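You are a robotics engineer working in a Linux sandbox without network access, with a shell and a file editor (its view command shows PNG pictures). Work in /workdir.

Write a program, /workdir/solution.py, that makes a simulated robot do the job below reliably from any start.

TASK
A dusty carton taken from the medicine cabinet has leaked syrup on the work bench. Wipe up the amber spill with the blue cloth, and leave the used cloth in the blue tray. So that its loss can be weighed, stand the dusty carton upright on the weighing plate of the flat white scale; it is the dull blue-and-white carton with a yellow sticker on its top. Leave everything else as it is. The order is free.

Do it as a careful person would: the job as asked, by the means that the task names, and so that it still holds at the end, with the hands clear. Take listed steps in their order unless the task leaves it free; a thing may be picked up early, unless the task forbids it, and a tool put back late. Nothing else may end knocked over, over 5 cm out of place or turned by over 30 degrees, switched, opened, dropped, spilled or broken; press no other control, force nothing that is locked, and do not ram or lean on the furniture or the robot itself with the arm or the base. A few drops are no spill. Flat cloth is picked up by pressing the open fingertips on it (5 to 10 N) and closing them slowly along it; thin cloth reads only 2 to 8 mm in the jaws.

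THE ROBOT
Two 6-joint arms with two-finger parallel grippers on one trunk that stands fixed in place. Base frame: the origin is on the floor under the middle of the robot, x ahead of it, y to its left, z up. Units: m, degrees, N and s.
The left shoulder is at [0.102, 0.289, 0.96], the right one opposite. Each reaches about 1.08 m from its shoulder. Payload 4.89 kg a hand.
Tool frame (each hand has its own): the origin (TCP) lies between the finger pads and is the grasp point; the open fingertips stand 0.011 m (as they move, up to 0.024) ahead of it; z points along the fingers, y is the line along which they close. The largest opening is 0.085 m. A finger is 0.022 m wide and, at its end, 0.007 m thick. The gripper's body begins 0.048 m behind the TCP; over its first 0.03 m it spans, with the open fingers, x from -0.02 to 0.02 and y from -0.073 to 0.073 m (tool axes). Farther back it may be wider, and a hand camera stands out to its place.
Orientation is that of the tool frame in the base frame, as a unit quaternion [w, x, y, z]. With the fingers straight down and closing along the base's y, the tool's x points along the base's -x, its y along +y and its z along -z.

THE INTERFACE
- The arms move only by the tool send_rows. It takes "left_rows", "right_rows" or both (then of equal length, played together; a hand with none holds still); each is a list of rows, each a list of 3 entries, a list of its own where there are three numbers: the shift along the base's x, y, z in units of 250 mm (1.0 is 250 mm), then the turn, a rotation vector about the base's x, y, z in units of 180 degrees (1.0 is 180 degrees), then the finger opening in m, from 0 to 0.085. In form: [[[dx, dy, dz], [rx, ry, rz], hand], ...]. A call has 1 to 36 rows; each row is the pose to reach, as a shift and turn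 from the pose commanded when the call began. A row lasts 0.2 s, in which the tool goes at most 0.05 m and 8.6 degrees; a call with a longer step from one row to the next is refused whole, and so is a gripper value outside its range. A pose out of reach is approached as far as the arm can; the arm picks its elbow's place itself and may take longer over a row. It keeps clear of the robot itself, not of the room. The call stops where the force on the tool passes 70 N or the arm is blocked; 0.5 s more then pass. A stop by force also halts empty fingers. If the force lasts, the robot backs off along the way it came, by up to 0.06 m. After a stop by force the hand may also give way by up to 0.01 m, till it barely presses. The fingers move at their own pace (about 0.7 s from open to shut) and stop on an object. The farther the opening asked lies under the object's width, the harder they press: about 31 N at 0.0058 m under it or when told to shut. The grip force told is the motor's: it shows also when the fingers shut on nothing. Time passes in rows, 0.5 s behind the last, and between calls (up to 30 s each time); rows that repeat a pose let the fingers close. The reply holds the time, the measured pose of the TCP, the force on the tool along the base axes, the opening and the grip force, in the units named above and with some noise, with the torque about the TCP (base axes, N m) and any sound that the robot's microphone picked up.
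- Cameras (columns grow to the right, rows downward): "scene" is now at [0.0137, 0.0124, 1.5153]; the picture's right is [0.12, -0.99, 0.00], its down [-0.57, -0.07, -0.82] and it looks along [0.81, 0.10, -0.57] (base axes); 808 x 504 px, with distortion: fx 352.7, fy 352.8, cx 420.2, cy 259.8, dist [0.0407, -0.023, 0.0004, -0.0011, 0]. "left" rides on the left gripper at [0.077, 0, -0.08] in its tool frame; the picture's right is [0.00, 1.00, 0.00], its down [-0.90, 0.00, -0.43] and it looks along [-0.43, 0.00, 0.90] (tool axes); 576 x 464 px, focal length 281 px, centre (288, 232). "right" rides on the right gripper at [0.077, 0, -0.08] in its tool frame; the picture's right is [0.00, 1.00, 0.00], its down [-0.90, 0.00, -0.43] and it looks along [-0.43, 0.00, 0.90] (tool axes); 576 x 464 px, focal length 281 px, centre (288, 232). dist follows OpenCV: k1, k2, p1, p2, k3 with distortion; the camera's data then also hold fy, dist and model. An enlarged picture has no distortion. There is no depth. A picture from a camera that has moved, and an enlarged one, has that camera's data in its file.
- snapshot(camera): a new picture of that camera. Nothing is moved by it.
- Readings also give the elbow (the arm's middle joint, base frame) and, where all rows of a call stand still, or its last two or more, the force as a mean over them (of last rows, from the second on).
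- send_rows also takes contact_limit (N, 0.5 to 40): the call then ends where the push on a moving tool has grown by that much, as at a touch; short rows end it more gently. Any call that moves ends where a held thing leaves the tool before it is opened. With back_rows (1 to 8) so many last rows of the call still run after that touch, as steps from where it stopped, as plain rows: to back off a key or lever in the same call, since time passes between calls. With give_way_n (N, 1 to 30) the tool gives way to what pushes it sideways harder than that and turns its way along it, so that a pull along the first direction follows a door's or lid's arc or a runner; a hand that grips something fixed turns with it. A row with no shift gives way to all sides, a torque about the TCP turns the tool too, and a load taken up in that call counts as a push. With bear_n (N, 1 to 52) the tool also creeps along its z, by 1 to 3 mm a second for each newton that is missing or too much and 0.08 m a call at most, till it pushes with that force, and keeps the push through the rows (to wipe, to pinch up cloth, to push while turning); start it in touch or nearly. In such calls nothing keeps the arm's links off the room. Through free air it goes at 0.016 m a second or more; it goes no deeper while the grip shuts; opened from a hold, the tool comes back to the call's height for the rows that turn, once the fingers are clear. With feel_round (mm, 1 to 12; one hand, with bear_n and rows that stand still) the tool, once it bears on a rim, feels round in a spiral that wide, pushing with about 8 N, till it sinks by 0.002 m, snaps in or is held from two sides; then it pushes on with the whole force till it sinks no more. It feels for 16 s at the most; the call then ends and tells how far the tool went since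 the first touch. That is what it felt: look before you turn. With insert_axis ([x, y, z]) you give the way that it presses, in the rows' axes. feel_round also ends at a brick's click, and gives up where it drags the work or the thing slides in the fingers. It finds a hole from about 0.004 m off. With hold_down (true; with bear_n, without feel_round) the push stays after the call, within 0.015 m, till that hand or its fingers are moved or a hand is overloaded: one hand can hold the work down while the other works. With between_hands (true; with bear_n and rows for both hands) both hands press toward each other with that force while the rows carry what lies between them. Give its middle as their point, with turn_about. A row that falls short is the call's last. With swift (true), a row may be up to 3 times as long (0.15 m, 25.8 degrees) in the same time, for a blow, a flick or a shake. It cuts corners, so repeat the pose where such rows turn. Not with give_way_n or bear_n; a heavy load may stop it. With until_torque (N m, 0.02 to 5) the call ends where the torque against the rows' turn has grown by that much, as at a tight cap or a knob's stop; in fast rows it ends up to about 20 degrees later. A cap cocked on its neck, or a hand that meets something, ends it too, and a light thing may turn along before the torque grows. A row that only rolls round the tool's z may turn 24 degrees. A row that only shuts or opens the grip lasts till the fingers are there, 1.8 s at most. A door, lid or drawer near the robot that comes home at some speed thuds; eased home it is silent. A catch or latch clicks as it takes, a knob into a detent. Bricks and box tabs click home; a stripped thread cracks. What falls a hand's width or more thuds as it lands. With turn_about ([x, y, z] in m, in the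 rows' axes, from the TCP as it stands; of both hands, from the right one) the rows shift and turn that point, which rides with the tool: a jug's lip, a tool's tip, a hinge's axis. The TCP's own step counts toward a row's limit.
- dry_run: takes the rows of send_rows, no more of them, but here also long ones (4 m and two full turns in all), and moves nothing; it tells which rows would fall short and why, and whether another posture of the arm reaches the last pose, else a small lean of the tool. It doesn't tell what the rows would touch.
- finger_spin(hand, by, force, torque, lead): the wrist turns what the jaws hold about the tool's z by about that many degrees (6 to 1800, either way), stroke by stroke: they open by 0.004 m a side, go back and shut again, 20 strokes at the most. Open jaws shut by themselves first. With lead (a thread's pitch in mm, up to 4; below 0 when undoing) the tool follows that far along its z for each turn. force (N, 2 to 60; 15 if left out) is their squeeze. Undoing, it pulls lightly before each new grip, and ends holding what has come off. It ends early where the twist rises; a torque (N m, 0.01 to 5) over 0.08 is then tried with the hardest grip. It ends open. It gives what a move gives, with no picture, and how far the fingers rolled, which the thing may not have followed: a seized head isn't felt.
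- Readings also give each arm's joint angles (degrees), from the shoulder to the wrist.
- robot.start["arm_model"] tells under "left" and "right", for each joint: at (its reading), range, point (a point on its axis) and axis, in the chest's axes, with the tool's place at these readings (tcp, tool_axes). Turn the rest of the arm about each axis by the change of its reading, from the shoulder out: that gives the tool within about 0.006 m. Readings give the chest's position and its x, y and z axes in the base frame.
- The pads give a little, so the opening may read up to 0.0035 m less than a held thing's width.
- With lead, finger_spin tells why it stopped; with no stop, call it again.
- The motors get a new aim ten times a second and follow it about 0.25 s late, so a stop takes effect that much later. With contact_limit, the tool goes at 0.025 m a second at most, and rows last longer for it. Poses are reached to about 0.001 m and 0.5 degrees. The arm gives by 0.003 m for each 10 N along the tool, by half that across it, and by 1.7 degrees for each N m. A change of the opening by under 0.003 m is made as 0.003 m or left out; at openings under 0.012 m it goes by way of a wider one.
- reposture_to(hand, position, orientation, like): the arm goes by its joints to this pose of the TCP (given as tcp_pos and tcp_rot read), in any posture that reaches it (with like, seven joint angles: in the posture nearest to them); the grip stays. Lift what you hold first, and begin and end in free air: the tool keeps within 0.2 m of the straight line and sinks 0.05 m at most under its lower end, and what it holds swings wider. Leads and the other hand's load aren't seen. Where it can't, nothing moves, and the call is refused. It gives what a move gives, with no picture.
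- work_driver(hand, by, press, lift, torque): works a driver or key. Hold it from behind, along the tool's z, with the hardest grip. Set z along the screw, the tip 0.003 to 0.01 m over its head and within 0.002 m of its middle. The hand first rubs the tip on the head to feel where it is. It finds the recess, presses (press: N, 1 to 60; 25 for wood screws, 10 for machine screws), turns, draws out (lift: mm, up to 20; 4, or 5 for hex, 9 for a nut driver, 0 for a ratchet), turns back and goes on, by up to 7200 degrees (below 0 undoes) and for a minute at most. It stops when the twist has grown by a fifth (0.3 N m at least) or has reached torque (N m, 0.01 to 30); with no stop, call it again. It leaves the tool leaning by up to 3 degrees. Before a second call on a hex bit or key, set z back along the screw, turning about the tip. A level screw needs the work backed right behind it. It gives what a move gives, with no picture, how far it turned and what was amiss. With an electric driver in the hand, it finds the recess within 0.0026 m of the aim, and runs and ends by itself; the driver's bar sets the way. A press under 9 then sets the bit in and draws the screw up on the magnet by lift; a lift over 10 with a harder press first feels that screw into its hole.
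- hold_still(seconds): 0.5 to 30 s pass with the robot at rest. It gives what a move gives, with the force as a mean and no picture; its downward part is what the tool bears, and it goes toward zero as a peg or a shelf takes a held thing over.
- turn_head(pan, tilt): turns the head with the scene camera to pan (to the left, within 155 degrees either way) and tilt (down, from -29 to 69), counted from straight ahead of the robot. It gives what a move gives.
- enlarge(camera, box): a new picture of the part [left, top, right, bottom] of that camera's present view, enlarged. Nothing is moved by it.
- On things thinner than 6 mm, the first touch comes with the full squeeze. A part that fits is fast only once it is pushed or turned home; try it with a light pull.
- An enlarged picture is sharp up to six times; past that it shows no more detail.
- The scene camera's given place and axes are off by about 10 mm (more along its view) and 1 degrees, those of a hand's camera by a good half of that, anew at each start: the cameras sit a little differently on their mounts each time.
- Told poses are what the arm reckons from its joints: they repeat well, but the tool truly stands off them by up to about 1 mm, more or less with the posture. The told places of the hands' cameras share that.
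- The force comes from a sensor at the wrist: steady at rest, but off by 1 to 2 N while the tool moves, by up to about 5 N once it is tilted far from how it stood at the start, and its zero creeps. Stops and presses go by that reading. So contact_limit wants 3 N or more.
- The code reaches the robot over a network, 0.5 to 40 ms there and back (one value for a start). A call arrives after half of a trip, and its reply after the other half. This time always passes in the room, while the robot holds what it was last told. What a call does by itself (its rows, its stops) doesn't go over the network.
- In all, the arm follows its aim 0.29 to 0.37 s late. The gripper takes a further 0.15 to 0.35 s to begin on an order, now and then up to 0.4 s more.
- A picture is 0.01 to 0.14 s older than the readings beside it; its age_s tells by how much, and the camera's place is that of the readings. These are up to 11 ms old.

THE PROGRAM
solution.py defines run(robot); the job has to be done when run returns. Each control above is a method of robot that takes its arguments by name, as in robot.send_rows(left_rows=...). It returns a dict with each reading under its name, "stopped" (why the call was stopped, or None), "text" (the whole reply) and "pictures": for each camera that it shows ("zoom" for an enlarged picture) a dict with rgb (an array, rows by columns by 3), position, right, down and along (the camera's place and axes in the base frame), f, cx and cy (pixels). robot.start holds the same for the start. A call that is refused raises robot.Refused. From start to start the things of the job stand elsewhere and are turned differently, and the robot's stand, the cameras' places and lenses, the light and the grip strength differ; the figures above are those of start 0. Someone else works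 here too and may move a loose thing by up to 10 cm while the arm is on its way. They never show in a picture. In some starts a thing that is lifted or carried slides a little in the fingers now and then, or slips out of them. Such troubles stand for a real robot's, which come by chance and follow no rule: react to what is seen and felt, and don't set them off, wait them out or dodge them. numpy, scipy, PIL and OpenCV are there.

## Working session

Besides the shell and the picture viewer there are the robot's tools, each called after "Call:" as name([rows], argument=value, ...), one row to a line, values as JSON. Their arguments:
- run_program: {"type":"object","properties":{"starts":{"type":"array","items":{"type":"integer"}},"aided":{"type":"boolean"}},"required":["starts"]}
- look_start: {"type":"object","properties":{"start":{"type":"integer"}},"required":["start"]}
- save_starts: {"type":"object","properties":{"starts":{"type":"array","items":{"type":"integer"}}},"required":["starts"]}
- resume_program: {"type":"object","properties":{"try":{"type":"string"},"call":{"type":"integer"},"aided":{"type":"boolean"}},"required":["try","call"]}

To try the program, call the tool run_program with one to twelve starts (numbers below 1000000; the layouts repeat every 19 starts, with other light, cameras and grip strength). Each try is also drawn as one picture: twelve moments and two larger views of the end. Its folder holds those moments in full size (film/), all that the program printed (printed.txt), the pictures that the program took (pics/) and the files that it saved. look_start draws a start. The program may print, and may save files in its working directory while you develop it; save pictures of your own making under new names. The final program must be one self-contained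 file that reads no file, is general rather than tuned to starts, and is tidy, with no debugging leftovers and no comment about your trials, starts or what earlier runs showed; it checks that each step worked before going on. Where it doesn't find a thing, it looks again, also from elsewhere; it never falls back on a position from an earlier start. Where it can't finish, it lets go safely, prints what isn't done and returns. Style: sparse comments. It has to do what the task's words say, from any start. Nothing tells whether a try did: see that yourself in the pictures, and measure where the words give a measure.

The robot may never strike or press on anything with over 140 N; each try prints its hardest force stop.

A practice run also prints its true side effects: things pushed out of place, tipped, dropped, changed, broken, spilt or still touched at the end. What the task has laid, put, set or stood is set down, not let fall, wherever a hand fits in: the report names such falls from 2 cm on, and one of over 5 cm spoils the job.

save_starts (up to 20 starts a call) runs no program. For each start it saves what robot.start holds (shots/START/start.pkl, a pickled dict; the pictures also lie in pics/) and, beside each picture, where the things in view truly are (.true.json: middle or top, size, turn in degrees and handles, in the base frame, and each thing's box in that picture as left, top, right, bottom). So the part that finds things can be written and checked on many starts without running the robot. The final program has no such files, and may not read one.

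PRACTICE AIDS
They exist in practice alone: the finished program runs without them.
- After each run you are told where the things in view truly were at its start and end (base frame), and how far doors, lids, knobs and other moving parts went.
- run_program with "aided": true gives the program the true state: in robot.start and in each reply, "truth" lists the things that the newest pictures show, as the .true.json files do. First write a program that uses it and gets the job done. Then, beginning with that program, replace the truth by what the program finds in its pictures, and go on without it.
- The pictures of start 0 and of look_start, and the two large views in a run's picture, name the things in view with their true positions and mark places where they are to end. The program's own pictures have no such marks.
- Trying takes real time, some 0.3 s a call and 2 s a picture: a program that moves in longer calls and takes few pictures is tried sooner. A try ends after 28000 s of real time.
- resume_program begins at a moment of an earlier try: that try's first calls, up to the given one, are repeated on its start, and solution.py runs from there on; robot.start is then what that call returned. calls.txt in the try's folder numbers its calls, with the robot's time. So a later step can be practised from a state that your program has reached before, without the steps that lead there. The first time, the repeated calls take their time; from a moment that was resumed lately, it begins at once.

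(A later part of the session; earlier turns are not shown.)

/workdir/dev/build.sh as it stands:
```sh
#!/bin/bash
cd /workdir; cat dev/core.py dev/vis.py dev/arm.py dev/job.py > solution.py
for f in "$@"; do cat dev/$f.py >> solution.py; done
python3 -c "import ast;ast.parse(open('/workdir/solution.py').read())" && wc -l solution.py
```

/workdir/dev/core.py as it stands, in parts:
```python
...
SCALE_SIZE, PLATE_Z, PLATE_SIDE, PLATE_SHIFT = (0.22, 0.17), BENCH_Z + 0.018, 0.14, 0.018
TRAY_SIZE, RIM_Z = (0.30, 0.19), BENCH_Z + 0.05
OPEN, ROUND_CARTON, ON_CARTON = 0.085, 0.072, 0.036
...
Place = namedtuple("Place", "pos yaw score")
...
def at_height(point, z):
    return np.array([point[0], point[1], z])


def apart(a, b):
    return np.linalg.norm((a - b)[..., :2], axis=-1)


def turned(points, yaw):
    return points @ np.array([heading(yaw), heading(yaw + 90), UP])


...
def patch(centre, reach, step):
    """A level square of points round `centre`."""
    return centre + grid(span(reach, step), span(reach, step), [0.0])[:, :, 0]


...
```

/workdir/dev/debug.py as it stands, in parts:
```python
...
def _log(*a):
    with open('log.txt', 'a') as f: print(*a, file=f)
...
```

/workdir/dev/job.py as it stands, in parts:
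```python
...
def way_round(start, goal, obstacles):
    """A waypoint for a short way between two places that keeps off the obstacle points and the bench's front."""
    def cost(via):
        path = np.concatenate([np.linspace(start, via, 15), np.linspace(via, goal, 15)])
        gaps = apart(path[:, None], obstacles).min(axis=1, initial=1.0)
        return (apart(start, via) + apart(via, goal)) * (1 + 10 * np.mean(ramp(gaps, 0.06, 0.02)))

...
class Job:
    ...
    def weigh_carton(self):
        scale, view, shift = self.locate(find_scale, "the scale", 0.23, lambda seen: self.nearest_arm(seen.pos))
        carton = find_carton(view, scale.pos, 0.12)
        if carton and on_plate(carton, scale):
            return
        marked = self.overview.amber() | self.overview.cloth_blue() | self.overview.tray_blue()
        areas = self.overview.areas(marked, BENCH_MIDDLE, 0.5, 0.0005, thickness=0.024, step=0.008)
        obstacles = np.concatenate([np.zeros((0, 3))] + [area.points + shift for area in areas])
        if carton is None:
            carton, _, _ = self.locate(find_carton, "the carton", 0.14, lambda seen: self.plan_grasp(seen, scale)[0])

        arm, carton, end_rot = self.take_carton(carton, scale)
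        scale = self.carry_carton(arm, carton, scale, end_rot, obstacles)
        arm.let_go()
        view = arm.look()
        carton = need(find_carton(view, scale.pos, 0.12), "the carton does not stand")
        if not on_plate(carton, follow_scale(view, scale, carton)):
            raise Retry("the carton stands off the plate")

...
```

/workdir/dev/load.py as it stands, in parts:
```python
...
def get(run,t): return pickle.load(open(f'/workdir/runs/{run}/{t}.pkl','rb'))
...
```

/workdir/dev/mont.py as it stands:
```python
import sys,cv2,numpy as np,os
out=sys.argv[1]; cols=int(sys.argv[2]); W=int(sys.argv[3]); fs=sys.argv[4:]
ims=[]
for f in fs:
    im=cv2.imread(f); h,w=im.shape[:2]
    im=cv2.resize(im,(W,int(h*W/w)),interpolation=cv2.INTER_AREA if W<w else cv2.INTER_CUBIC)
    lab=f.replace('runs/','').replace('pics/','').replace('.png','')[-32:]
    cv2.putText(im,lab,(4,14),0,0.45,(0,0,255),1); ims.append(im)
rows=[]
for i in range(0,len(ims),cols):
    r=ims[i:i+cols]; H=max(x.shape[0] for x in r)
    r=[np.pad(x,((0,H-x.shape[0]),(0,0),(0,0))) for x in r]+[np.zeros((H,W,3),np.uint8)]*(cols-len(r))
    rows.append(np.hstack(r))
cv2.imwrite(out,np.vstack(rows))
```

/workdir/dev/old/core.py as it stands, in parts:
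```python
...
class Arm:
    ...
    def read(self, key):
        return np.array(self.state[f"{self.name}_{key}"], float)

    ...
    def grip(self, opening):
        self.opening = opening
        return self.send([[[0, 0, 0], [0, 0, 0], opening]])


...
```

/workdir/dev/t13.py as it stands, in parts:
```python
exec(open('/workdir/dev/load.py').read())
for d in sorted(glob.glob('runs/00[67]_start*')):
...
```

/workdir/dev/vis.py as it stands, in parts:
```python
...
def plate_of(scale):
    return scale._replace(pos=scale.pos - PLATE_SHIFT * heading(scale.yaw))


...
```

View /workdir/runs/008_start138/film.png

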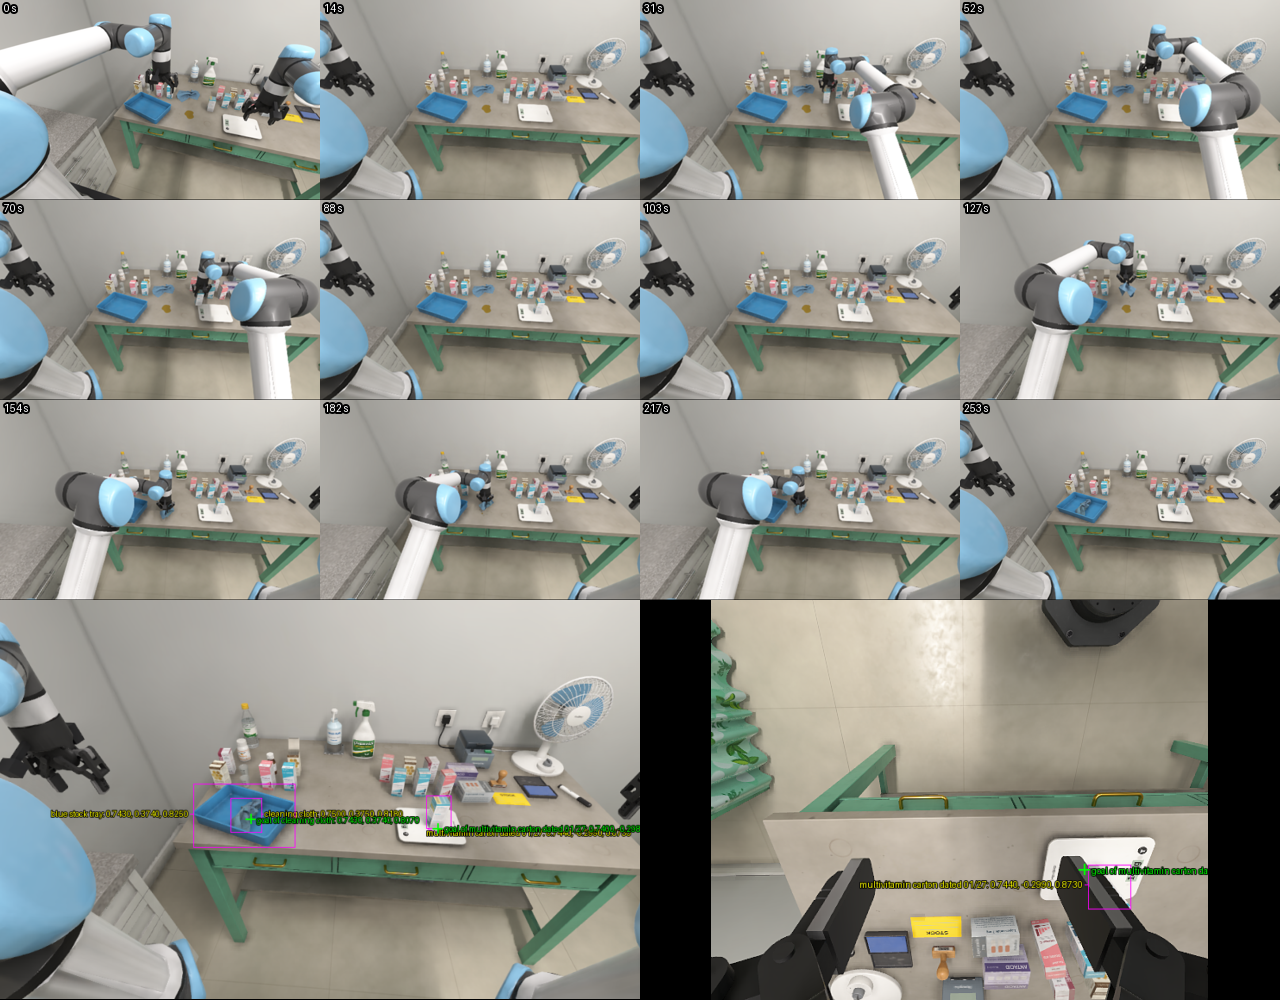

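```bash
cd /workdir; cat > dev/ends.sh <<'EOF'
#!/bin/bash
# last spill zoom, last tray view, last scale view of each try
fs=""
for d in /workdir/runs/$1_start*; do
 z=$(ls $d/pics/*_zoom.png | tail -2 | head -1); l=$(ls $d/pics/*_left.png | tail -1); r=$(ls $d/pics/*_right.png $d/pics/*_left.png | sort | tail -1)
 fs="$fs $z $l $r"
done
python3 /workdir/dev/mont.py /workdir/dev/ends.png 6 300 $fs
EOF
chmod +x dev/ends.sh; dev/ends.sh 008
```

```text
(no output)
```

View /workdir/dev/ends.png

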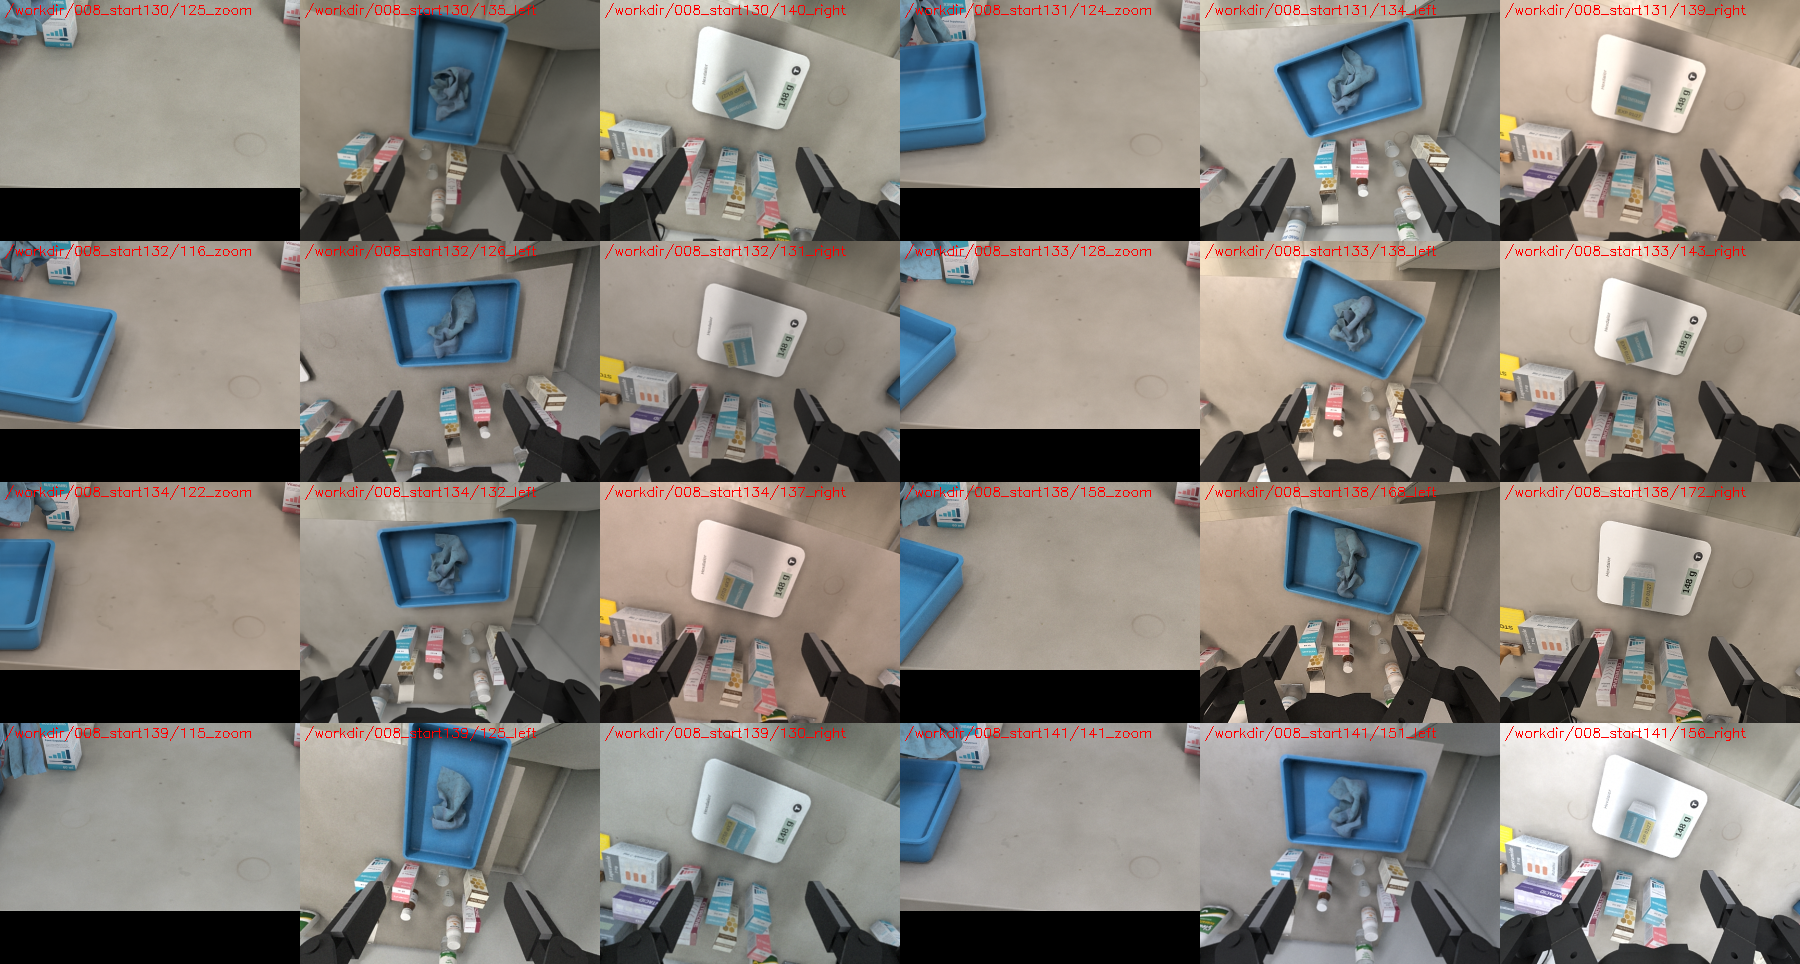

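```bash
cd /workdir; for d in runs/008_*; do echo "$d"; grep -E 'find_carton|find_cloth|find_tray' $d/log.txt | sed 's/ *find_//' | tr '\n' ' ' | cut -c1-700; echo; done; sed -n 18,75p runs/008_start138/log.txt | cut -c1-190
```

```text
runs/008_start130
carton None carton P([0.917 0.003 0.91 ] 220 s0.79) carton P([0.906 0.002 0.912] 220 s0.86) carton P([0.906 0.004 0.912] 220 s0.85) carton P([ 0.739 -0.246  0.93 ] 221 s0.83) tray P([0.732 0.533 0.85 ] 0 s0.52) tray P([0.735 0.537 0.85 ] 2 s0.98) cloth A([1.    0.154] n5665) cloth A([1.005 0.157] n5454) cloth A([1.004 0.157] n5524) tray P([0.734 0.536 0.85 ] 2 s0.61) tray P([0.736 0.536 0.85 ] 2 s0.99) cloth A([0.754 0.538] n2604) carton P([ 0.744 -0.247  0.918] 220 s0.89) 

runs/008_start131
carton None carton P([ 0.885 -0.072  0.91 ] -3 s0.84) carton P([ 0.902 -0.054  0.905] -2 s0.93) carton P([ 0.901 -0.056  0.908] -3 s0.95) carton P([ 0.791 -0.248  0.925] -2 s0.93) tray P([0.789 0.346 0.85 ] -75 s0.61) tray P([0.798 0.379 0.85 ] -76 s0.93) cloth A([1.04  0.151] n5324) cloth A([1.051 0.159] n5374) cloth A([1.059 0.153] n6383) tray P([0.798 0.378 0.85 ] -75 s0.82) tray P([0.798 0.379 0.85 ] -76 s0.92) cloth A([0.797 0.373] n2589) carton P([ 0.792 -0.247  0.919] -2 s0.96) 

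runs/008_start132
carton None carton P([0.635 0.016 0.91 ] 294 s0.91) carton P([0.641 0.039 0.9  ] 294 s0.95) carton P([0.641 0.037 0.903] 294 s0.94) carton P([ 0.744 -0.244  0.92 ] 295 s0.96) tray P([0.68  0.318 0.85 ] 86 s0.59) tray P([0.716 0.337 0.85 ] 86 s1.00) cloth A([0.998 0.149] n5716) cloth A([1.001 0.157] n5354) cloth A([1.    0.155] n5365) tray P([0.716 0.335 0.85 ] 86 s0.82) tray P([0.717 0.335 0.85 ] 86 s0.98) cloth A([0.72  0.339] n2899) carton P([ 0.746 -0.245  0.917] 295 s0.96) 

runs/008_start133
carton None carton P([0.669 0.14  0.91 ] 302 s0.81) carton P([0.662 0.132 0.898] 303 s0.95) carton P([0.661 0.132 0.904] 303 s0.96) carton P([ 0.744 -0.249  0.92 ] 303 s0.96) tray P([0.746 0.462 0.85 ] 66 s0.50) tray P([0.719 0.439 0.85 ] 68 s0.98) cloth A([1.003 0.159] n6016) cloth A([0.998 0.161] n5246) cloth A([0.999 0.159] n5238) tray P([0.719 0.436 0.85 ] 66 s0.83) tray P([0.72  0.438 0.85 ] 68 s1.00) cloth A([0.715 0.44 ] n2881) carton P([ 0.746 -0.251  0.917] 303 s0.95) 

runs/008_start134
carton None carton P([ 0.705 -0.052  0.91 ] 264 s0.86) carton P([ 0.728 -0.049  0.9  ] 262 s0.90) carton P([ 0.727 -0.051  0.904] 262 s0.96) carton P([ 0.794 -0.244  0.921] 263 s0.96) tray P([0.753 0.418 0.85 ] -86 s0.71) tray P([0.762 0.426 0.85 ] -86 s0.97) cloth A([1.041 0.156] n5469) cloth A([1.048 0.161] n5287) cloth A([1.054 0.155] n5757) tray P([0.762 0.426 0.85 ] -86 s0.82) tray P([0.762 0.427 0.85 ] -86 s0.94) cloth A([0.762 0.422] n2374) carton P([ 0.795 -0.244  0.916] 263 s0.96) 

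runs/008_start138
carton None carton P([ 0.88  -0.071  0.91 ] 91 s0.87) carton P([ 0.869 -0.084  0.904] 92 s0.96) carton P([ 0.867 -0.085  0.906] 92 s0.97) carton None carton P([ 0.877 -0.073  0.91 ] 93 s0.86) carton P([ 0.867 -0.085  0.904] 94 s0.96) carton P([ 0.865 -0.086  0.906] 94 s0.97) carton P([ 0.747 -0.301  0.922] 95 s0.96) tray P([0.757 0.391 0.85 ] 72 s0.50) tray P([0.743 0.376 0.85 ] 70 s0.95) cloth A([1.001 0.11 ] n5834) cloth A([1.   0.11] n5351) cloth A([1.001 0.107] n5536) tray P([0.743 0.376 0.85 ] 70 s0.80) tray P([0.743 0.375 0.85 ] 70 s0.96) cloth A([0.74  0.376] n2533) carton P([ 0.749 -0.301  0.92 ] 95 s0.97) 

runs/008_start139
carton P([ 0.868 -0.089  0.908] 264 s0.82) carton P([ 0.867 -0.089  0.904] 264 s0.92) carton P([ 0.746 -0.201  0.922] 264 s0.96) tray P([0.767 0.525 0.85 ] -2 s0.50) tray P([0.727 0.527 0.85 ] -2 s0.68) cloth A([1.005 0.207] n5944) cloth A([1.001 0.211] n5383) cloth A([1.001 0.209] n5410) tray P([0.727 0.528 0.85 ] -2 s0.42) tray P([0.724 0.529 0.85 ] -2 s0.89) cloth A([0.72  0.531] n2592) carton P([ 0.747 -0.2    0.919] 264 s0.96) 

runs/008_start141
carton None carton P([0.703 0.232 0.91 ] 89 s0.88) carton P([0.729 0.249 0.906] 91 s0.95) carton P([0.729 0.246 0.905] 90 s0.95) carton P([ 0.747 -0.194  0.922] 90 s0.93) tray P([0.745 0.477 0.85 ] -90 s0.71) tray P([0.77  0.502 0.85 ] -90 s0.96) cloth A([0.989 0.204] n5349) cloth A([1.   0.21] n5315) cloth A([1.001 0.209] n5310) tray P([0.77  0.501 0.85 ] -90 s0.87) tray P([0.77  0.502 0.85 ] -90 s0.97) cloth A([0.775 0.493] n2686) carton P([ 0.747 -0.194  0.919] 90 s0.96) 

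    find_carton P([ 0.869 -0.084  0.904] 92 s0.96)
    plan_grasp [right, [ 0.869 -0.084  0.884], tool(2,-0), tool(2,-0)]
 12   21.2 r 4  [0.8697, -0.0833, 0.9544] F [-0.2, -0.4, -0.3] w 0.0721  
 13 snapshot {'camera': 'right'}
    find_carton P([ 0.867 -0.085  0.906] 92 s0.97)
    plan_grasp [right, [ 0.865 -0.085  0.884], tool(2,-0), tool(2,-0)]
 14   22.6 r 2  [0.8645, -0.0851, 0.9343] F [-0.2, -0.2, -0.4] w 0.0724  
 15   25.6 r 12 {'contact_limit': 5} [0.8653, -0.0853, 0.884] F [0.1, -0.1, -0.2] w 0.0724  
 16 snapshot {'camera': 'right'}
    carton_in_hand P([ 0.865 -0.085  0.908] 92 s0.79)
 17   27.2 r 1  [0.8653, -0.0853, 0.8841] F [-0.5, 0.0, 0.5] w 0.0448  
 18 snapshot {'camera': 'right'}
    carton_in_hand P([ 0.865 -0.085  0.908] 92 s0.82)
    way_round [ 0.804 -0.193  0.884]
 19 snapshot {'camera': 'right'}
    carton_in_hand P([ 0.865 -0.085  0.908] 92 s0.82)
 20   29.6 r 5  [0.8653, -0.0851, 0.8987] F [0.4, -0.1, -1.9] w 0.0448  
 21 snapshot {'camera': 'right'}
    carton_in_hand P([ 0.865 -0.085  0.923] 92 s0.80)
 22   31.2 r 4  [0.8654, -0.0853, 0.9121] F [-0.2, -0.6, -2.0] w 0.0456  
 23 snapshot {'camera': 'right'}
    carton_in_hand P([ 0.865 -0.085  0.908] 92 s0.88)
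!!! Retry the carton slid in the fingers
 24   32.4 r 25 {'contact_limit': 4} [0.8655, -0.0852, 0.9103] F [-0.5, -0.4, -0.4] w 0.0456 stopped in row 3 (right hand): the force on the tool changed by as much as was asked; the  
 25   33.8 r 1  [0.8655, -0.0853, 0.9102] F [-0.3, -0.4, -0.4] w 0.0721  
 26   35.5 r 5  [0.8647, -0.0853, 0.9903] F [0.1, -0.3, -1.0] w 0.0721  
 27   39.7 r 18  [0.4503, -0.5692, 1.1496] F [0.0, -0.3, -0.2] w 0.0848  
 28 enlarge {'camera': 'scene', 'box': [180, 184, 642, 337]}
    find_scale P([ 0.754 -0.27   0.818] 92 s0.63)
 29   43.4 r 12  [0.7542, -0.2699, 1.0479] F [-0.1, -0.3, -0.8] w 0.0848  
 30 snapshot {'camera': 'right'}
    find_scale P([ 0.742 -0.282  0.818] 90 s0.48)
    find_carton None
 31   46.6 r 12  [0.45, -0.5703, 1.15] F [0.1, -0.1, -1.1] w 0.0848  
 32 enlarge {'camera': 'scene', 'box': [180, 184, 642, 337]}
    find_carton P([ 0.877 -0.073  0.91 ] 93 s0.86)
    plan_grasp [right, [ 0.877 -0.073  0.886], tool(3,5), tool(3,5)]
 33   51.7 r 18  [0.8546, -0.0822, 1.0478] F [-1.0, -0.2, -0.5] w 0.0848  
 34 snapshot {'camera': 'right'}
    find_carton P([ 0.867 -0.085  0.904] 94 s0.96)
    plan_grasp [right, [ 0.867 -0.085  0.884], tool(4,-0), tool(4,-0)]
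 35   53.5 r 4  [0.8674, -0.0864, 0.954] F [0.2, 0.0, -0.5] w 0.0721  
 36 snapshot {'camera': 'right'}
    find_carton P([ 0.865 -0.086  0.906] 94 s0.97)
    plan_grasp [right, [ 0.863 -0.087  0.884], tool(4,-0), tool(4,-0)]
 37   54.9 r 2  [0.8632, -0.0863, 0.9345] F [0.3, -0.3, -0.1] w 0.0721  
 38   58.0 r 12 {'contact_limit': 5} [0.863, -0.0863, 0.8835] F [-0.1, -0.4, -0.1] w 0.0721  
 39 snapshot {'camera': 'right'}
    carton_in_hand P([ 0.863 -0.086  0.909] 94 s0.82)
 40   59.5 r 1  [0.863, -0.0861, 0.8837] F [-0.3, 0.7, 0.5] w 0.0448  
 41 snapshot {'camera': 'right'}
    carton_in_hand P([ 0.863 -0.086  0.908] 94 s0.78)
    way_round [ 0.802 -0.193  0.884]
 42 snapshot {'camera': 'right'}
    carton_in_hand P([ 0.863 -0.086  0.908] 94 s0.78)
 43   62.0 r 5  [0.8632, -0.0865, 0.8986] F [-0.3, -0.3, -2.3] w 0.0448  
 44 snapshot {'camera': 'right'}
    carton_in_hand P([ 0.863 -0.086  0.923] 94 s0.78)
```

```bash
cd /workdir; cat dev/load.py; ls shots | head -50 | tr '\n' ' '; python3 - <<'EOF'
import json,glob
f=glob.glob('/workdir/shots/0/pics/*scene.true.json')+glob.glob('/workdir/shots/0/*scene.true.json')
print(f)
t=json.load(open(f[0]))
t=t if isinstance(t,list) else t.get('things',t)
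for o in t: print(o['name'], o.get('centre',o.get('top')), o.get('size'))
EOF
for d in runs/00[678]_*; do echo "$d $(grep -m1 'find_spill' $d/log.txt) $(grep -m1 plan_grasp $d/log.txt | cut -c16-60) $(grep way_round $d/log.txt | tr '\n' ' ')"; done
```

```text
import pickle,types,sys,os,glob,time
exec(open('/workdir/dev/core.py').read()); exec(open('/workdir/dev/vis.py').read()); exec(open('/workdir/dev/arm.py').read()); exec(open('/workdir/dev/job.py').read())
CN='multivitamin carton dated'
def get(run,t): return pickle.load(open(f'/workdir/runs/{run}/{t}.pkl','rb'))
def startof(s): return pickle.load(open(f'/workdir/shots/{s}/start.pkl','rb'))
def armof(s,n,st):
    a=Arm(types.SimpleNamespace(start=startof(s)),n); a.state=st; return a
S12=[0,1,2,3,4,5,6,7,8,10,12,14]
import json
def pic(f):
    p=json.load(open(f[:-4]+'.json')); p={k:(np.array(v) if isinstance(v,list) else v) for k,v in p.items()}; p['rgb']=np.ascontiguousarray(cv2.imread(f)[...,::-1]); return p
def montage(ims,cols,out='dev/m0.png'):
    ims=list(ims)
    while len(ims)%cols: ims.append(ims[0]*0)
    cv2.imwrite(out,np.vstack([np.hstack(ims[i:i+cols]) for i in range(0,len(ims),cols)]))
0 1 10 11 12 13 14 15 16 17 18 2 3 4 5 6 7 8 9 ['/workdir/shots/0/pics/000_scene.true.json']
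cleaning cloth [1.009, 0.152, 0.81] None
blue stock tray [0.72, 0.435, 0.825] [0.19, 0.3, 0.05]
multivitamin carton dated 01/27 [0.658, 0.131, 0.855] [0.045, 0.045, 0.11]
bench scale pan [0.74, -0.248, 0.818] [0.146, 0.14]
bench scale tare button [0.685, -0.144, 0.819] None
bench scale [0.74, -0.23, 0.809] [0.17, 0.22, 0.018]
vitamin C syrup carton flap [0.94, 0.39, 0.915] None
multivitamin carton flap [0.94, 0.3, 0.911] None
opened vitamin C syrup carton [0.94, 0.39, 0.857] [0.044, 0.044, 0.114]
runs/006_start100     find_spill blob([0.759 0.069 0.8  ] n920) [right, [ 0.845 -0.072  0.884], tool(-2,-0),      way_round [ 0.802 -0.193  0.884] 
runs/006_start101     find_spill blob([0.809 0.184 0.8  ] n1044) [right, [ 0.867 -0.085  0.88 ], tool(-5,-0),      way_round [ 0.802 -0.142  0.884] 
runs/006_start103     find_spill blob([0.778 0.129 0.8  ] n945) [left, [0.73  0.217 0.888], tool(0,10), tool(     way_round [0.703 0.234 0.887]     way_round [ 0.738 -0.181  0.902] 
runs/006_start108     find_spill blob([0.768 0.171 0.8  ] n989) [right, [0.633 0.162 0.884], tool(20,-0), too     way_round [ 0.687 -0.022  0.884] 
runs/007_start114     find_spill blob([0.766 0.109 0.8  ] n666) [right, [ 0.459 -0.147  0.884], tool(-9,-0),      way_round [ 0.691 -0.06   0.884] 
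runs/007_start115     find_spill blob([0.783 0.103 0.8  ] n945) [right, [ 0.686 -0.056  0.884], tool(-6,-0),      way_round [ 0.754 -0.149  0.884] 
runs/007_start116     find_spill blob([0.789 0.16  0.8  ] n1067) [right, [0.667 0.005 0.884], tool(14,-0), too     way_round [ 0.697 -0.094  0.884]     way_round [ 0.74  -0.182  0.902] 
runs/007_start117     find_spill blob([0.759 0.12  0.8  ] n920) [right, [0.626 0.057 0.884], tool(33,-0), too     way_round [ 0.689 -0.099  0.884] 
runs/007_start118     find_spill blob([0.745 0.046 0.8  ] n901) [right, [0.643 0.073 0.884], tool(-25,-0), to     way_round [ 0.704 -0.107  0.884] 
runs/007_start121     find_spill blob([0.781 0.154 0.8  ] n975) [left, [0.862 0.063 0.888], tool(-36,10), too     way_round [ 0.798 -0.064  0.888]     way_round [ 0.783 -0.097  0.885]     way_round [ 0.776 -0.111  0.884] 
runs/007_start123     find_spill blob([0.778 0.108 0.8  ] n999) [right, [ 0.824 -0.048  0.884], tool(-12,-0),     way_round [ 0.777 -0.146  0.884] 
runs/007_start124     find_spill blob([0.773 0.076 0.8  ] n995) [right, [ 0.89  -0.042  0.888], tool(-5,10),      way_round [ 0.812 -0.178  0.888] 
runs/007_start125     find_spill blob([0.779 0.112 0.8  ] n993) [right, [0.708 0.017 0.884], tool(35,-0), too     way_round [ 0.721 -0.116  0.884] 
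runs/007_start126     find_spill blob([0.805 0.127 0.8  ] n909) [right, [ 0.925 -0.016  0.892], tool(-17,25),     way_round [ 0.865 -0.143  0.893] 
runs/007_start128     find_spill blob([0.818 0.062 0.8  ] n937) [right, [ 0.802 -0.105  0.884], tool(-28,-0),     way_round [ 0.797 -0.202  0.884] 
runs/007_start129     find_spill blob([0.78  0.108 0.8  ] n980) [right, [ 0.793 -0.065  0.884], tool(18,-0),      way_round [ 0.76  -0.158  0.884] 
runs/008_start130     find_spill A([0.78  0.107] n945) [right, [0.917 0.003 0.891], tool(40,20), too     way_round [ 0.823 -0.123  0.891] 
runs/008_start131     find_spill A([0.816 0.088] n893) [right, [ 0.885 -0.072  0.886], tool(-3,5), t     way_round [ 0.845 -0.152  0.888] 
runs/008_start132     find_spill A([0.768 0.086] n960) [right, [0.635 0.016 0.884], tool(24,-0), too     way_round [ 0.69  -0.106  0.884] 
runs/008_start133     find_spill A([0.783 0.12 ] n1029) [right, [0.669 0.14  0.884], tool(32,-0), too     way_round [ 0.699 -0.059  0.884] 
runs/008_start134     find_spill A([0.805 0.106] n938) [right, [ 0.705 -0.052  0.884], tool(-6,-0),      way_round [ 0.758 -0.149  0.884] 
runs/008_start138     find_spill A([0.784 0.072] n982) [right, [ 0.88  -0.071  0.886], tool(1,5), to     way_round [ 0.804 -0.193  0.884]     way_round [ 0.802 -0.193  0.884] 
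runs/008_start139     find_spill A([0.807 0.151] n1025) [right, [ 0.868 -0.089  0.884], tool(-6,-0),      way_round [ 0.803 -0.144  0.884] 
runs/008_start141     find_spill A([0.746 0.147] n933) [right, [0.703 0.232 0.889], tool(-1,15), too     way_round [0.704 0.204 0.89 ] 
```

```bash
cd /workdir; grep -vE 'snapshot|TRUTH (clean|blue|bench)' runs/007_start121/log.txt | sed -n 14,90p | cut -c1-150
```

```text
    plan_grasp [left, [0.862 0.063 0.888], tool(-36,10), tool(-36,10)]
 10   17.7 r 14  [0.4499, -0.5703, 1.15] F [0.1, 0.0, 0.2] w 0.0851  
 11   22.0 l 18  [0.8402, 0.0721, 1.0478] F [0.1, 0.1, 0.0] w 0.0851  
    mount [-0.003  0.003  0.017]
    find_carton P([0.859 0.068 0.906] 144 s0.86)
    plan_grasp [left, [0.857 0.069 0.888], tool(-36,10), tool(-36,10)]
 13   24.8 l 4  [0.8574, 0.0691, 0.9582] F [0.1, 0.3, -0.3] w 0.0724  
    find_carton P([0.857 0.068 0.908] 145 s0.86)
    plan_grasp [left, [0.856 0.069 0.888], tool(-35,10), tool(-35,10)]
 15   26.6 l 2  [0.8562, 0.069, 0.937] F [0.1, 0.0, -0.6] w 0.0724  
 16   29.5 l 11 {'contact_limit': 5} [0.8565, 0.0684, 0.8879] F [0.3, 0.3, -0.3] w 0.0724  
    carton_in_hand P([0.856 0.068 0.909] 145 s0.64)
 18   32.0 l 1  [0.8563, 0.0684, 0.8883] F [0.1, -0.2, 1.9] w 0.0448  
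      TRUTH multivitamin c ([0.854, 0.07, 0.855], -125.0, 0)
    carton_in_hand P([0.856 0.068 0.909] 145 s0.64)
    way_round [ 0.798 -0.064  0.888]
    carton_in_hand P([0.856 0.068 0.909] 145 s0.64)
 21   34.4 l 4  [0.8563, 0.0687, 0.8976] F [0.1, 0.4, -2.2] w 0.0448  
      TRUTH multivitamin c ([0.854, 0.07, 0.864], -125.0, 0)
    carton_in_hand P([0.856 0.069 0.917] 145 s0.65)
 23   37.7 l 12 {'contact_limit': 3} [0.8366, 0.0227, 0.8996] F [0.5, 0.2, -1.8] w 0.0448  
      TRUTH multivitamin c ([0.835, 0.024, 0.866], -125.0, 0)
    carton_in_hand P([0.837 0.023 0.921] 145 s0.65)
 25   39.5 l 5  [0.8367, 0.0224, 0.9148] F [0.6, 0.0, -2.2] w 0.0448  
      TRUTH multivitamin c ([0.835, 0.024, 0.881], -125.0, 0)
    carton_in_hand P([0.837 0.022 0.934] 145 s0.65)
 27   41.7 l 12 {'contact_limit': 3} [0.8279, 0.003, 0.9171] F [0.1, -0.1, -0.6] w 0.0455 stopped in row 7 (left hand): the force on the tool changed 
      TRUTH multivitamin c ([0.826, 0.003, 0.855], -125.0, 1)
      TRUTH multivitamin c ([0.826, 0.003, 0.856], -125.0, 1)
    carton_in_hand P([0.828 0.003 0.91 ] 145 s0.79)
!!! Retry the carton slid in the fingers
 29   42.9 l 26 {'contact_limit': 4} [0.8278, 0.003, 0.9171] F [0.7, 0.0, -0.1] w 0.0451 stopped in row 2 (left hand): the force on the tool changed b
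      TRUTH multivitamin c ([0.826, 0.003, 0.855], -125.0, 1)
 30   44.4 l 1  [0.8279, 0.0031, 0.9171] F [0.8, -0.1, -0.9] w 0.0724  
      TRUTH multivitamin c ([0.825, 0.002, 0.855], -125.0, 0)
 31   45.9 l 4  [0.8176, 0.0105, 0.9903] F [0.4, 0.2, -0.5] w 0.0724  
 32   50.4 l 19  [0.4494, 0.5695, 1.1499] F [0.2, -0.2, -0.3] w 0.0851  
 33 enlarge {'camera': 'scene', 'box': [207, 190, 638, 339]}
    find_carton P([ 0.833 -0.004  0.91 ] 145 s0.80)
 34 enlarge {'camera': 'scene', 'box': [207, 190, 638, 339]}
    find_scale P([ 0.746 -0.184  0.818] 90 s0.64)
 35 enlarge {'camera': 'scene', 'box': [207, 190, 638, 339]}
 36   56.1 r 14  [0.7464, -0.1833, 1.0482] F [-0.4, -0.3, 0.7] w 0.0851  
    find_carton None
    find_scale P([ 0.74  -0.178  0.818] 90 s0.50)
    plan_grasp [right, [ 0.833 -0.004  0.884], tool(-35,-0), tool(-35,-0)]
 38   58.2 r 6  [0.811, -0.0162, 1.0479] F [-0.5, -0.5, 0.2] w 0.0851  
    find_carton P([0.83  0.005 0.901] 145 s0.95)
    plan_grasp [right, [0.826 0.002 0.884], tool(-36,-0), tool(-36,-0)]
 40   61.4 r 10  [0.8256, 0.0022, 0.9536] F [0.1, -0.4, 0.1] w 0.0724  
    find_carton P([ 0.826 -0.     0.906] 145 s0.87)
    plan_grasp [right, [0.826 0.001 0.884], tool(-35,-0), tool(-35,-0)]
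 42   62.8 r 2  [0.8259, 0.0011, 0.934] F [-0.2, -0.5, -0.2] w 0.0721  
 43   65.9 r 12 {'contact_limit': 5} [0.8257, 0.0011, 0.8845] F [-0.2, 0.2, 0.5] w 0.0721  
    carton_in_hand P([0.826 0.001 0.908] 145 s0.80)
 45   67.6 r 1  [0.8258, 0.0011, 0.8847] F [0.1, -0.2, 0.5] w 0.0451  
    carton_in_hand P([0.826 0.001 0.909] 145 s0.76)
    way_round [ 0.783 -0.097  0.885]
    carton_in_hand P([0.826 0.001 0.909] 145 s0.76)
    find_scale P([ 0.712 -0.156  0.818] 0 s0.24)
 48   70.2 r 5  [0.8259, 0.0013, 0.8987] F [-0.4, -0.3, -1.1] w 0.0451  
      TRUTH multivitamin c ([0.825, 0.002, 0.869], -125.0, 0)
    carton_in_hand P([0.826 0.001 0.923] 145 s0.77)
    find_scale P([ 0.738 -0.176  0.818] 90 s0.27)
 50   72.0 r 4  [0.8261, 0.0014, 0.9127] F [-0.4, -0.5, -1.9] w 0.0451  
      TRUTH multivitamin c ([0.826, 0.002, 0.883], -125.0, 0)
    carton_in_hand P([0.826 0.001 0.937] 145 s0.77)
    find_scale P([ 0.738 -0.176  0.818] 90 s0.29)
 52   74.5 r 11 {'contact_limit': 3} [0.8123, -0.0303, 0.9142] F [-1.0, -0.9, 0.0] w 0.0451 stopped in row 9 (right hand): the force on the tool chang
      TRUTH multivitamin c ([0.81, -0.028, 0.855], -124.0, 1)
    carton_in_hand P([ 0.812 -0.03   0.905] 145 s0.82)
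!!! Retry the carton slid in the fingers
 54   75.7 r 25 {'contact_limit': 4} [0.8121, -0.0303, 0.9142] F [0.4, -0.7, 0.6] w 0.0451 stopped in row 2 (right hand): the force on the tool change
 55   77.0 r 1  [0.8122, -0.0303, 0.9142] F [-0.5, -0.6, -0.2] w 0.0724  
      TRUTH multivitamin c ([0.811, -0.027, 0.855], -124.0, 0)
 56   78.7 r 5  [0.8122, -0.0299, 0.9896] F [0.0, -0.4, -0.3] w 0.0724  
 57   83.0 r 18  [0.4498, -0.5697, 1.1502] F [0.0, 0.2, -0.5] w 0.0851  
```

```bash
cd /workdir; python3 - <<'EOF'
import re
p='/workdir/dev/job.py'; s=open(p).read()
s=s.replace("""        obstacles = np.concatenate([np.zeros((0, 3))] + [area.points + shift for area in areas])
""","""        obstacles = np.vstack([scale.pos + turned(TARE_BUTTON, scale.yaw)] + [area.points + shift for area in areas])
""")
s=s.replace(".min(axis=1, initial=1.0)",".min(axis=1)")
open(p,'w').write(s)
p='/workdir/dev/core.py'; s=open(p).read()
s=s.replace("TRAY_SIZE, RIM_Z =","TARE_BUTTON = np.array([0.086, 0.055, 0.0])\nTRAY_SIZE, RIM_Z =")
open(p,'w').write(s)
EOF
cat > dev/inject.py <<'EOF'

_run2 = run
def run(robot):
    yaw = [t for t in robot.start['truth'] if t['name'].startswith('blue stock tray')]
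    yaw = round(yaw[0]['yaw']) if yaw else 0
    at = {157: 2, 161: 4, -174: 9, 1: 6}.get(yaw, 3)
    _log('INJECT at', at)
    check, count = Job.check_cloth, [0]
    def check_cloth(self):
        count[0] += 1
        if count[0] == at:
            _log('DROP'); self.wiper.grip(0.04); self.wiper.grip(0)
        check(self)
    Job.check_cloth = check_cloth
    _run2(robot)
EOF
dev/build.sh debug inject; python3 - <<'EOF'
exec(open('/workdir/dev/load.py').read())
sc=Place(np.array([0.74,-0.23,0.818]),90,1); print(sc.pos+turned(TARE_BUTTON,sc.yaw))
sp=patch(np.array([0.78,0.11,0.8]),0.04,0.008).reshape(-1,3); sp=sp[apart(sp,np.array([0.78,0.11,0.8]))<0.04]
ob=np.vstack([sc.pos+turned(TARE_BUTTON,sc.yaw),sp])
for st in [(0.658,0.131),(0.626,0.057),(0.64,-0.02),(0.726,0.2),(0.86,-0.04),(0.69,-0.05)]:
    s=np.array([*st,0.88]); g=at_height(plate_of(sc).pos,0.88); v=way_round(s,g,ob)
    path=np.concatenate([np.linspace(s,v,40),np.linspace(v,g,40)])
    print(st,v.round(3),apart(path,ob[0]).min().round(3),apart(path[:,None],sp).min().round(3))
EOF
```

```text
854 solution.py
[ 0.685 -0.144  0.818]
(0.658, 0.131) [ 0.759 -0.178  0.88 ] 0.06 0.074
(0.626, 0.057) [ 0.773 -0.156  0.88 ] 0.066 0.121
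(0.64, -0.02) [ 0.75  -0.104  0.88 ] 0.062 0.153
(0.726, 0.2) [0.703 0.186 0.88 ] 0.046 0.037
(0.86, -0.04) [ 0.8   -0.144  0.88 ] 0.1 0.134
(0.69, -0.05) [ 0.745 -0.119  0.88 ] 0.059 0.148
```

Call:
run_program(starts=[152,157,153,160], aided=true)

```text
start 152: the program ran to its end; ended at 387 s after 189 calls; force stops 0; side effects: none; picture: runs/009_start152/film.png
truly, at the start (base frame, m): cleaning cloth middle [1.009, 0.152, 0.81], its own corners [[1.099, 0.102, 0.804], [0.96, 0.07, 0.801], [0.897, 0.188, 0.801], [1.063, 0.244, 0.801]], 51% lying open; blue stock tray middle [0.72, 0.435, 0.825], turned 157.0 degrees; multivitamin carton dated 01/27 middle [0.658, 0.131, 0.855], turned 33.0 degrees; bench scale pan top [0.74, -0.248, 0.818], turned 180.0 degrees; bench scale tare button middle [0.685, -0.144, 0.819], slid to -0.0 (shut 0.0, open 0.002); bench scale middle [0.74, -0.23, 0.809], turned 180.0 degrees; vitamin C syrup carton flap middle [0.94, 0.39, 0.915], turned to -0.0 degrees (shut 0.0, open 170.0); multivitamin carton flap middle [0.94, 0.3, 0.911], turned to -0.0 degrees (shut 0.0, open 170.0); multivitamin carton middle [0.935, -0.14, 0.855], turned -97.0 degrees; opened vitamin C syrup carton middle [0.94, 0.39, 0.857], turned -94.0 degrees; multivitamin carton middle [0.94, -0.23, 0.855], turned -86.0 degrees; opened multivitamin carton middle [0.94, 0.3, 0.855], turned -90.0 degrees; dosing cup middle [0.94, 0.49, 0.821], turned -90.0 degrees; expired cough syrup carton middle [0.935, 0.585, 0.853], turned -96.0 degrees; vitamin C syrup carton middle [0.932, -0.32, 0.857], turned -79.0 degrees; middle bench drawer middle [0.815, -0.14, 0.678], slid to 0.0 (shut 0.0, open 0.32)
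truly, at the end (base frame, m): cleaning cloth middle [0.742, 0.433, 0.82], its own corners [[0.774, 0.47, 0.805], [0.749, 0.442, 0.81], [0.705, 0.385, 0.805], [0.745, 0.462, 0.805]], 21% lying open; blue stock tray middle [0.72, 0.435, 0.825], turned 157.0 degrees; multivitamin carton dated 01/27 middle [0.74, -0.249, 0.873], turned 34.0 degrees; bench scale pan top [0.74, -0.248, 0.818], turned 180.0 degrees
truly, parts that move: bench scale tare button slides from 0 (shut) to 2 (open) mm: -0 at the start, -0 to -0 on the way, -0 at the end; vitamin C syrup carton flap turns from 0 (shut) to 170 (open) degrees: -0 at the start, -0 to -0 on the way, -0 at the end; multivitamin carton flap turns from 0 (shut) to 170 (open) degrees: -0 at the start, -0 to -0 on the way, -0 at the end; middle bench drawer slides from 0 (shut) to 320 (open) mm: 0 at the start, 0 to 0 on the way, 0 at the end; left bench drawer slides from 0 (shut) to 320 (open) mm: 0 at the start, 0 to 0 on the way, 0 at the end; cough syrup carton flap turns from 0 (shut) to 170 (open) degrees: 125 at the start, 125 to 125 on the way, 125 at the end; spray bottle trigger turns from 0 (shut) to 20 (open) degrees: -0 at the start, -0 to -0 on the way, -0 at the end; hand rub pump slides from 0 (shut) to 13 (open) mm: -0 at the start, -0 to -0 on the way, -0 at the end

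start 157: the program ran to its end; ended at 211 s after 113 calls; force stops 0; side effects: none; picture: runs/009_start157/film.png
truly, at the start (base frame, m): cleaning cloth middle [1.009, 0.102, 0.81], its own corners [[1.099, 0.052, 0.804], [0.96, 0.02, 0.801], [0.897, 0.138, 0.801], [1.063, 0.194, 0.801]], 51% lying open; blue stock tray middle [0.743, 0.374, 0.825], turned 161.0 degrees; multivitamin carton dated 01/27 middle [0.864, -0.083, 0.855], turned -178.0 degrees; bench scale pan top [0.74, -0.298, 0.818], turned 180.0 degrees; bench scale tare button middle [0.685, -0.194, 0.819], slid to -0.0 (shut 0.0, open 0.002); bench scale middle [0.74, -0.28, 0.809], turned 180.0 degrees; multivitamin carton middle [0.935, -0.19, 0.855], turned -97.0 degrees; multivitamin carton middle [0.94, -0.28, 0.855], turned -86.0 degrees; vitamin C syrup carton middle [0.932, -0.37, 0.857], turned -79.0 degrees; middle bench drawer middle [0.815, -0.19, 0.678], slid to 0.0 (shut 0.0, open 0.32); cough syrup carton middle [1.03, -0.24, 0.853], turned -93.0 degrees; vitamin C syrup carton middle [1.03, -0.15, 0.857], turned -102.0 degrees; allergy syrup carton middle [1.035, -0.33, 0.853], turned -82.0 degrees; capsule box middle [0.935, -0.49, 0.826], turned -176.0 degrees
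truly, at the end (base frame, m): cleaning cloth middle [0.752, 0.376, 0.821], its own corners [[0.813, 0.399, 0.805], [0.732, 0.402, 0.807], [0.729, 0.339, 0.805], [0.748, 0.398, 0.805]], 24% lying open; blue stock tray middle [0.743, 0.374, 0.825], turned 161.0 degrees; multivitamin carton dated 01/27 middle [0.74, -0.3, 0.873], turned -179.0 degrees; bench scale pan top [0.74, -0.298, 0.818], turned 180.0 degrees
truly, parts that move: bench scale tare button slides from 0 (shut) to 2 (open) mm: -0 at the start, -0 to -0 on the way, -0 at the end; middle bench drawer slides from 0 (shut) to 320 (open) mm: 0 at the start, 0 to 0 on the way, 0 at the end; multivitamin carton flap turns from 0 (shut) to 170 (open) degrees: -0 at the start, -0 to -0 on the way, -0 at the end; spray bottle trigger turns from 0 (shut) to 20 (open) degrees: -0 at the start, -0 to -0 on the way, -0 at the end; vitamin C syrup carton flap turns from 0 (shut) to 170 (open) degrees: -0 at the start, -0 to -0 on the way, -0 at the end; cough syrup carton flap turns from 0 (shut) to 170 (open) degrees: 125 at the start, 125 to 125 on the way, 125 at the end; left bench drawer slides from 0 (shut) to 320 (open) mm: 0 at the start, 0 to 0 on the way, 0 at the end; hand rub pump slides from 0 (shut) to 13 (open) mm: -0 at the start, -0 to -0 on the way, -0 at the end

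start 153: the program ran to its end; ended at 238 s after 122 calls; force stops 0; side effects: none; picture: runs/009_start153/film.png
truly, at the start (base frame, m): cleaning cloth middle [1.059, 0.152, 0.81], its own corners [[1.149, 0.102, 0.804], [1.01, 0.07, 0.801], [0.947, 0.188, 0.801], [1.113, 0.244, 0.801]], 51% lying open; blue stock tray middle [0.763, 0.425, 0.825], turned -174.0 degrees; multivitamin carton dated 01/27 middle [0.723, -0.051, 0.855], turned -8.0 degrees; bench scale pan top [0.79, -0.248, 0.818], turned 180.0 degrees; bench scale tare button middle [0.735, -0.144, 0.819], slid to -0.0 (shut 0.0, open 0.002); bench scale middle [0.79, -0.23, 0.809], turned 180.0 degrees; multivitamin carton middle [0.99, -0.23, 0.855], turned -86.0 degrees; multivitamin carton flap middle [0.99, 0.3, 0.911], turned to -0.0 degrees (shut 0.0, open 170.0); vitamin C syrup carton middle [0.982, -0.32, 0.857], turned -79.0 degrees; multivitamin carton middle [0.985, -0.14, 0.855], turned -97.0 degrees
truly, at the end (base frame, m): cleaning cloth middle [0.778, 0.407, 0.822], its own corners [[0.821, 0.434, 0.805], [0.768, 0.384, 0.805], [0.703, 0.38, 0.805], [0.806, 0.41, 0.821]], 23% lying open; blue stock tray middle [0.763, 0.425, 0.825], turned -174.0 degrees; multivitamin carton dated 01/27 middle [0.79, -0.248, 0.873], turned -8.0 degrees; bench scale pan top [0.79, -0.248, 0.818], turned 180.0 degrees
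truly, parts that move: bench scale tare button slides from 0 (shut) to 2 (open) mm: -0 at the start, -0 to -0 on the way, -0 at the end; multivitamin carton flap turns from 0 (shut) to 170 (open) degrees: -0 at the start, -0 to -0 on the way, -0 at the end; middle bench drawer slides from 0 (shut) to 320 (open) mm: 0 at the start, 0 to 0 on the way, 0 at the end; vitamin C syrup carton flap turns from 0 (shut) to 170 (open) degrees: -0 at the start, -0 to -0 on the way, -0 at the end; cough syrup carton flap turns from 0 (shut) to 170 (open) degrees: 125 at the start, 125 to 125 on the way, 125 at the end; left bench drawer slides from 0 (shut) to 320 (open) mm: 0 at the start, 0 to 0 on the way, 0 at the end; spray bottle trigger turns from 0 (shut) to 20 (open) degrees: -0 at the start, -0 to -0 on the way, -0 at the end; hand rub pump slides from 0 (shut) to 13 (open) mm: -0 at the start, -0 to -0 on the way, -0 at the end

start 160: the program ran to its end; ended at 236 s after 121 calls; force stops 0; side effects: none; picture: runs/009_start160/film.png
truly, at the start (base frame, m): cleaning cloth middle [1.009, 0.202, 0.81], its own corners [[1.099, 0.152, 0.804], [0.96, 0.12, 0.801], [0.897, 0.238, 0.801], [1.063, 0.294, 0.801]], 51% lying open; blue stock tray middle [0.77, 0.498, 0.825], turned 1.0 degrees; multivitamin carton dated 01/27 middle [0.726, 0.246, 0.855], turned -179.0 degrees; bench scale pan top [0.74, -0.198, 0.818], turned 180.0 degrees; bench scale tare button middle [0.685, -0.094, 0.819], slid to -0.0 (shut 0.0, open 0.002); bench scale middle [0.74, -0.18, 0.809], turned 180.0 degrees; multivitamin carton middle [0.935, -0.09, 0.855], turned -97.0 degrees
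truly, at the end (base frame, m): cleaning cloth middle [0.777, 0.483, 0.819], its own corners [[0.852, 0.48, 0.808], [0.743, 0.476, 0.805], [0.73, 0.434, 0.81], [0.774, 0.518, 0.805]], 24% lying open; blue stock tray middle [0.77, 0.498, 0.825], turned 1.0 degrees; multivitamin carton dated 01/27 middle [0.739, -0.198, 0.873], turned 138.0 degrees; bench scale pan top [0.74, -0.198, 0.818], turned 180.0 degrees
truly, parts that move: bench scale tare button slides from 0 (shut) to 2 (open) mm: -0 at the start, -0 to -0 on the way, -0 at the end; middle bench drawer slides from 0 (shut) to 320 (open) mm: 0 at the start, 0 to 0 on the way, 0 at the end; multivitamin carton flap turns from 0 (shut) to 170 (open) degrees: -0 at the start, -0 to -0 on the way, -0 at the end; vitamin C syrup carton flap turns from 0 (shut) to 170 (open) degrees: -0 at the start, -0 to -0 on the way, -0 at the end; cough syrup carton flap turns from 0 (shut) to 170 (open) degrees: 125 at the start, 125 to 125 on the way, 125 at the end; left bench drawer slides from 0 (shut) to 320 (open) mm: 0 at the start, 0 to 0 on the way, 0 at the end; spray bottle trigger turns from 0 (shut) to 20 (open) degrees: -0 at the start, -0 to -0 on the way, -0 at the end; hand rub pump slides from 0 (shut) to 13 (open) mm: -0 at the start, -0 to -0 on the way, -0 at the end
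```

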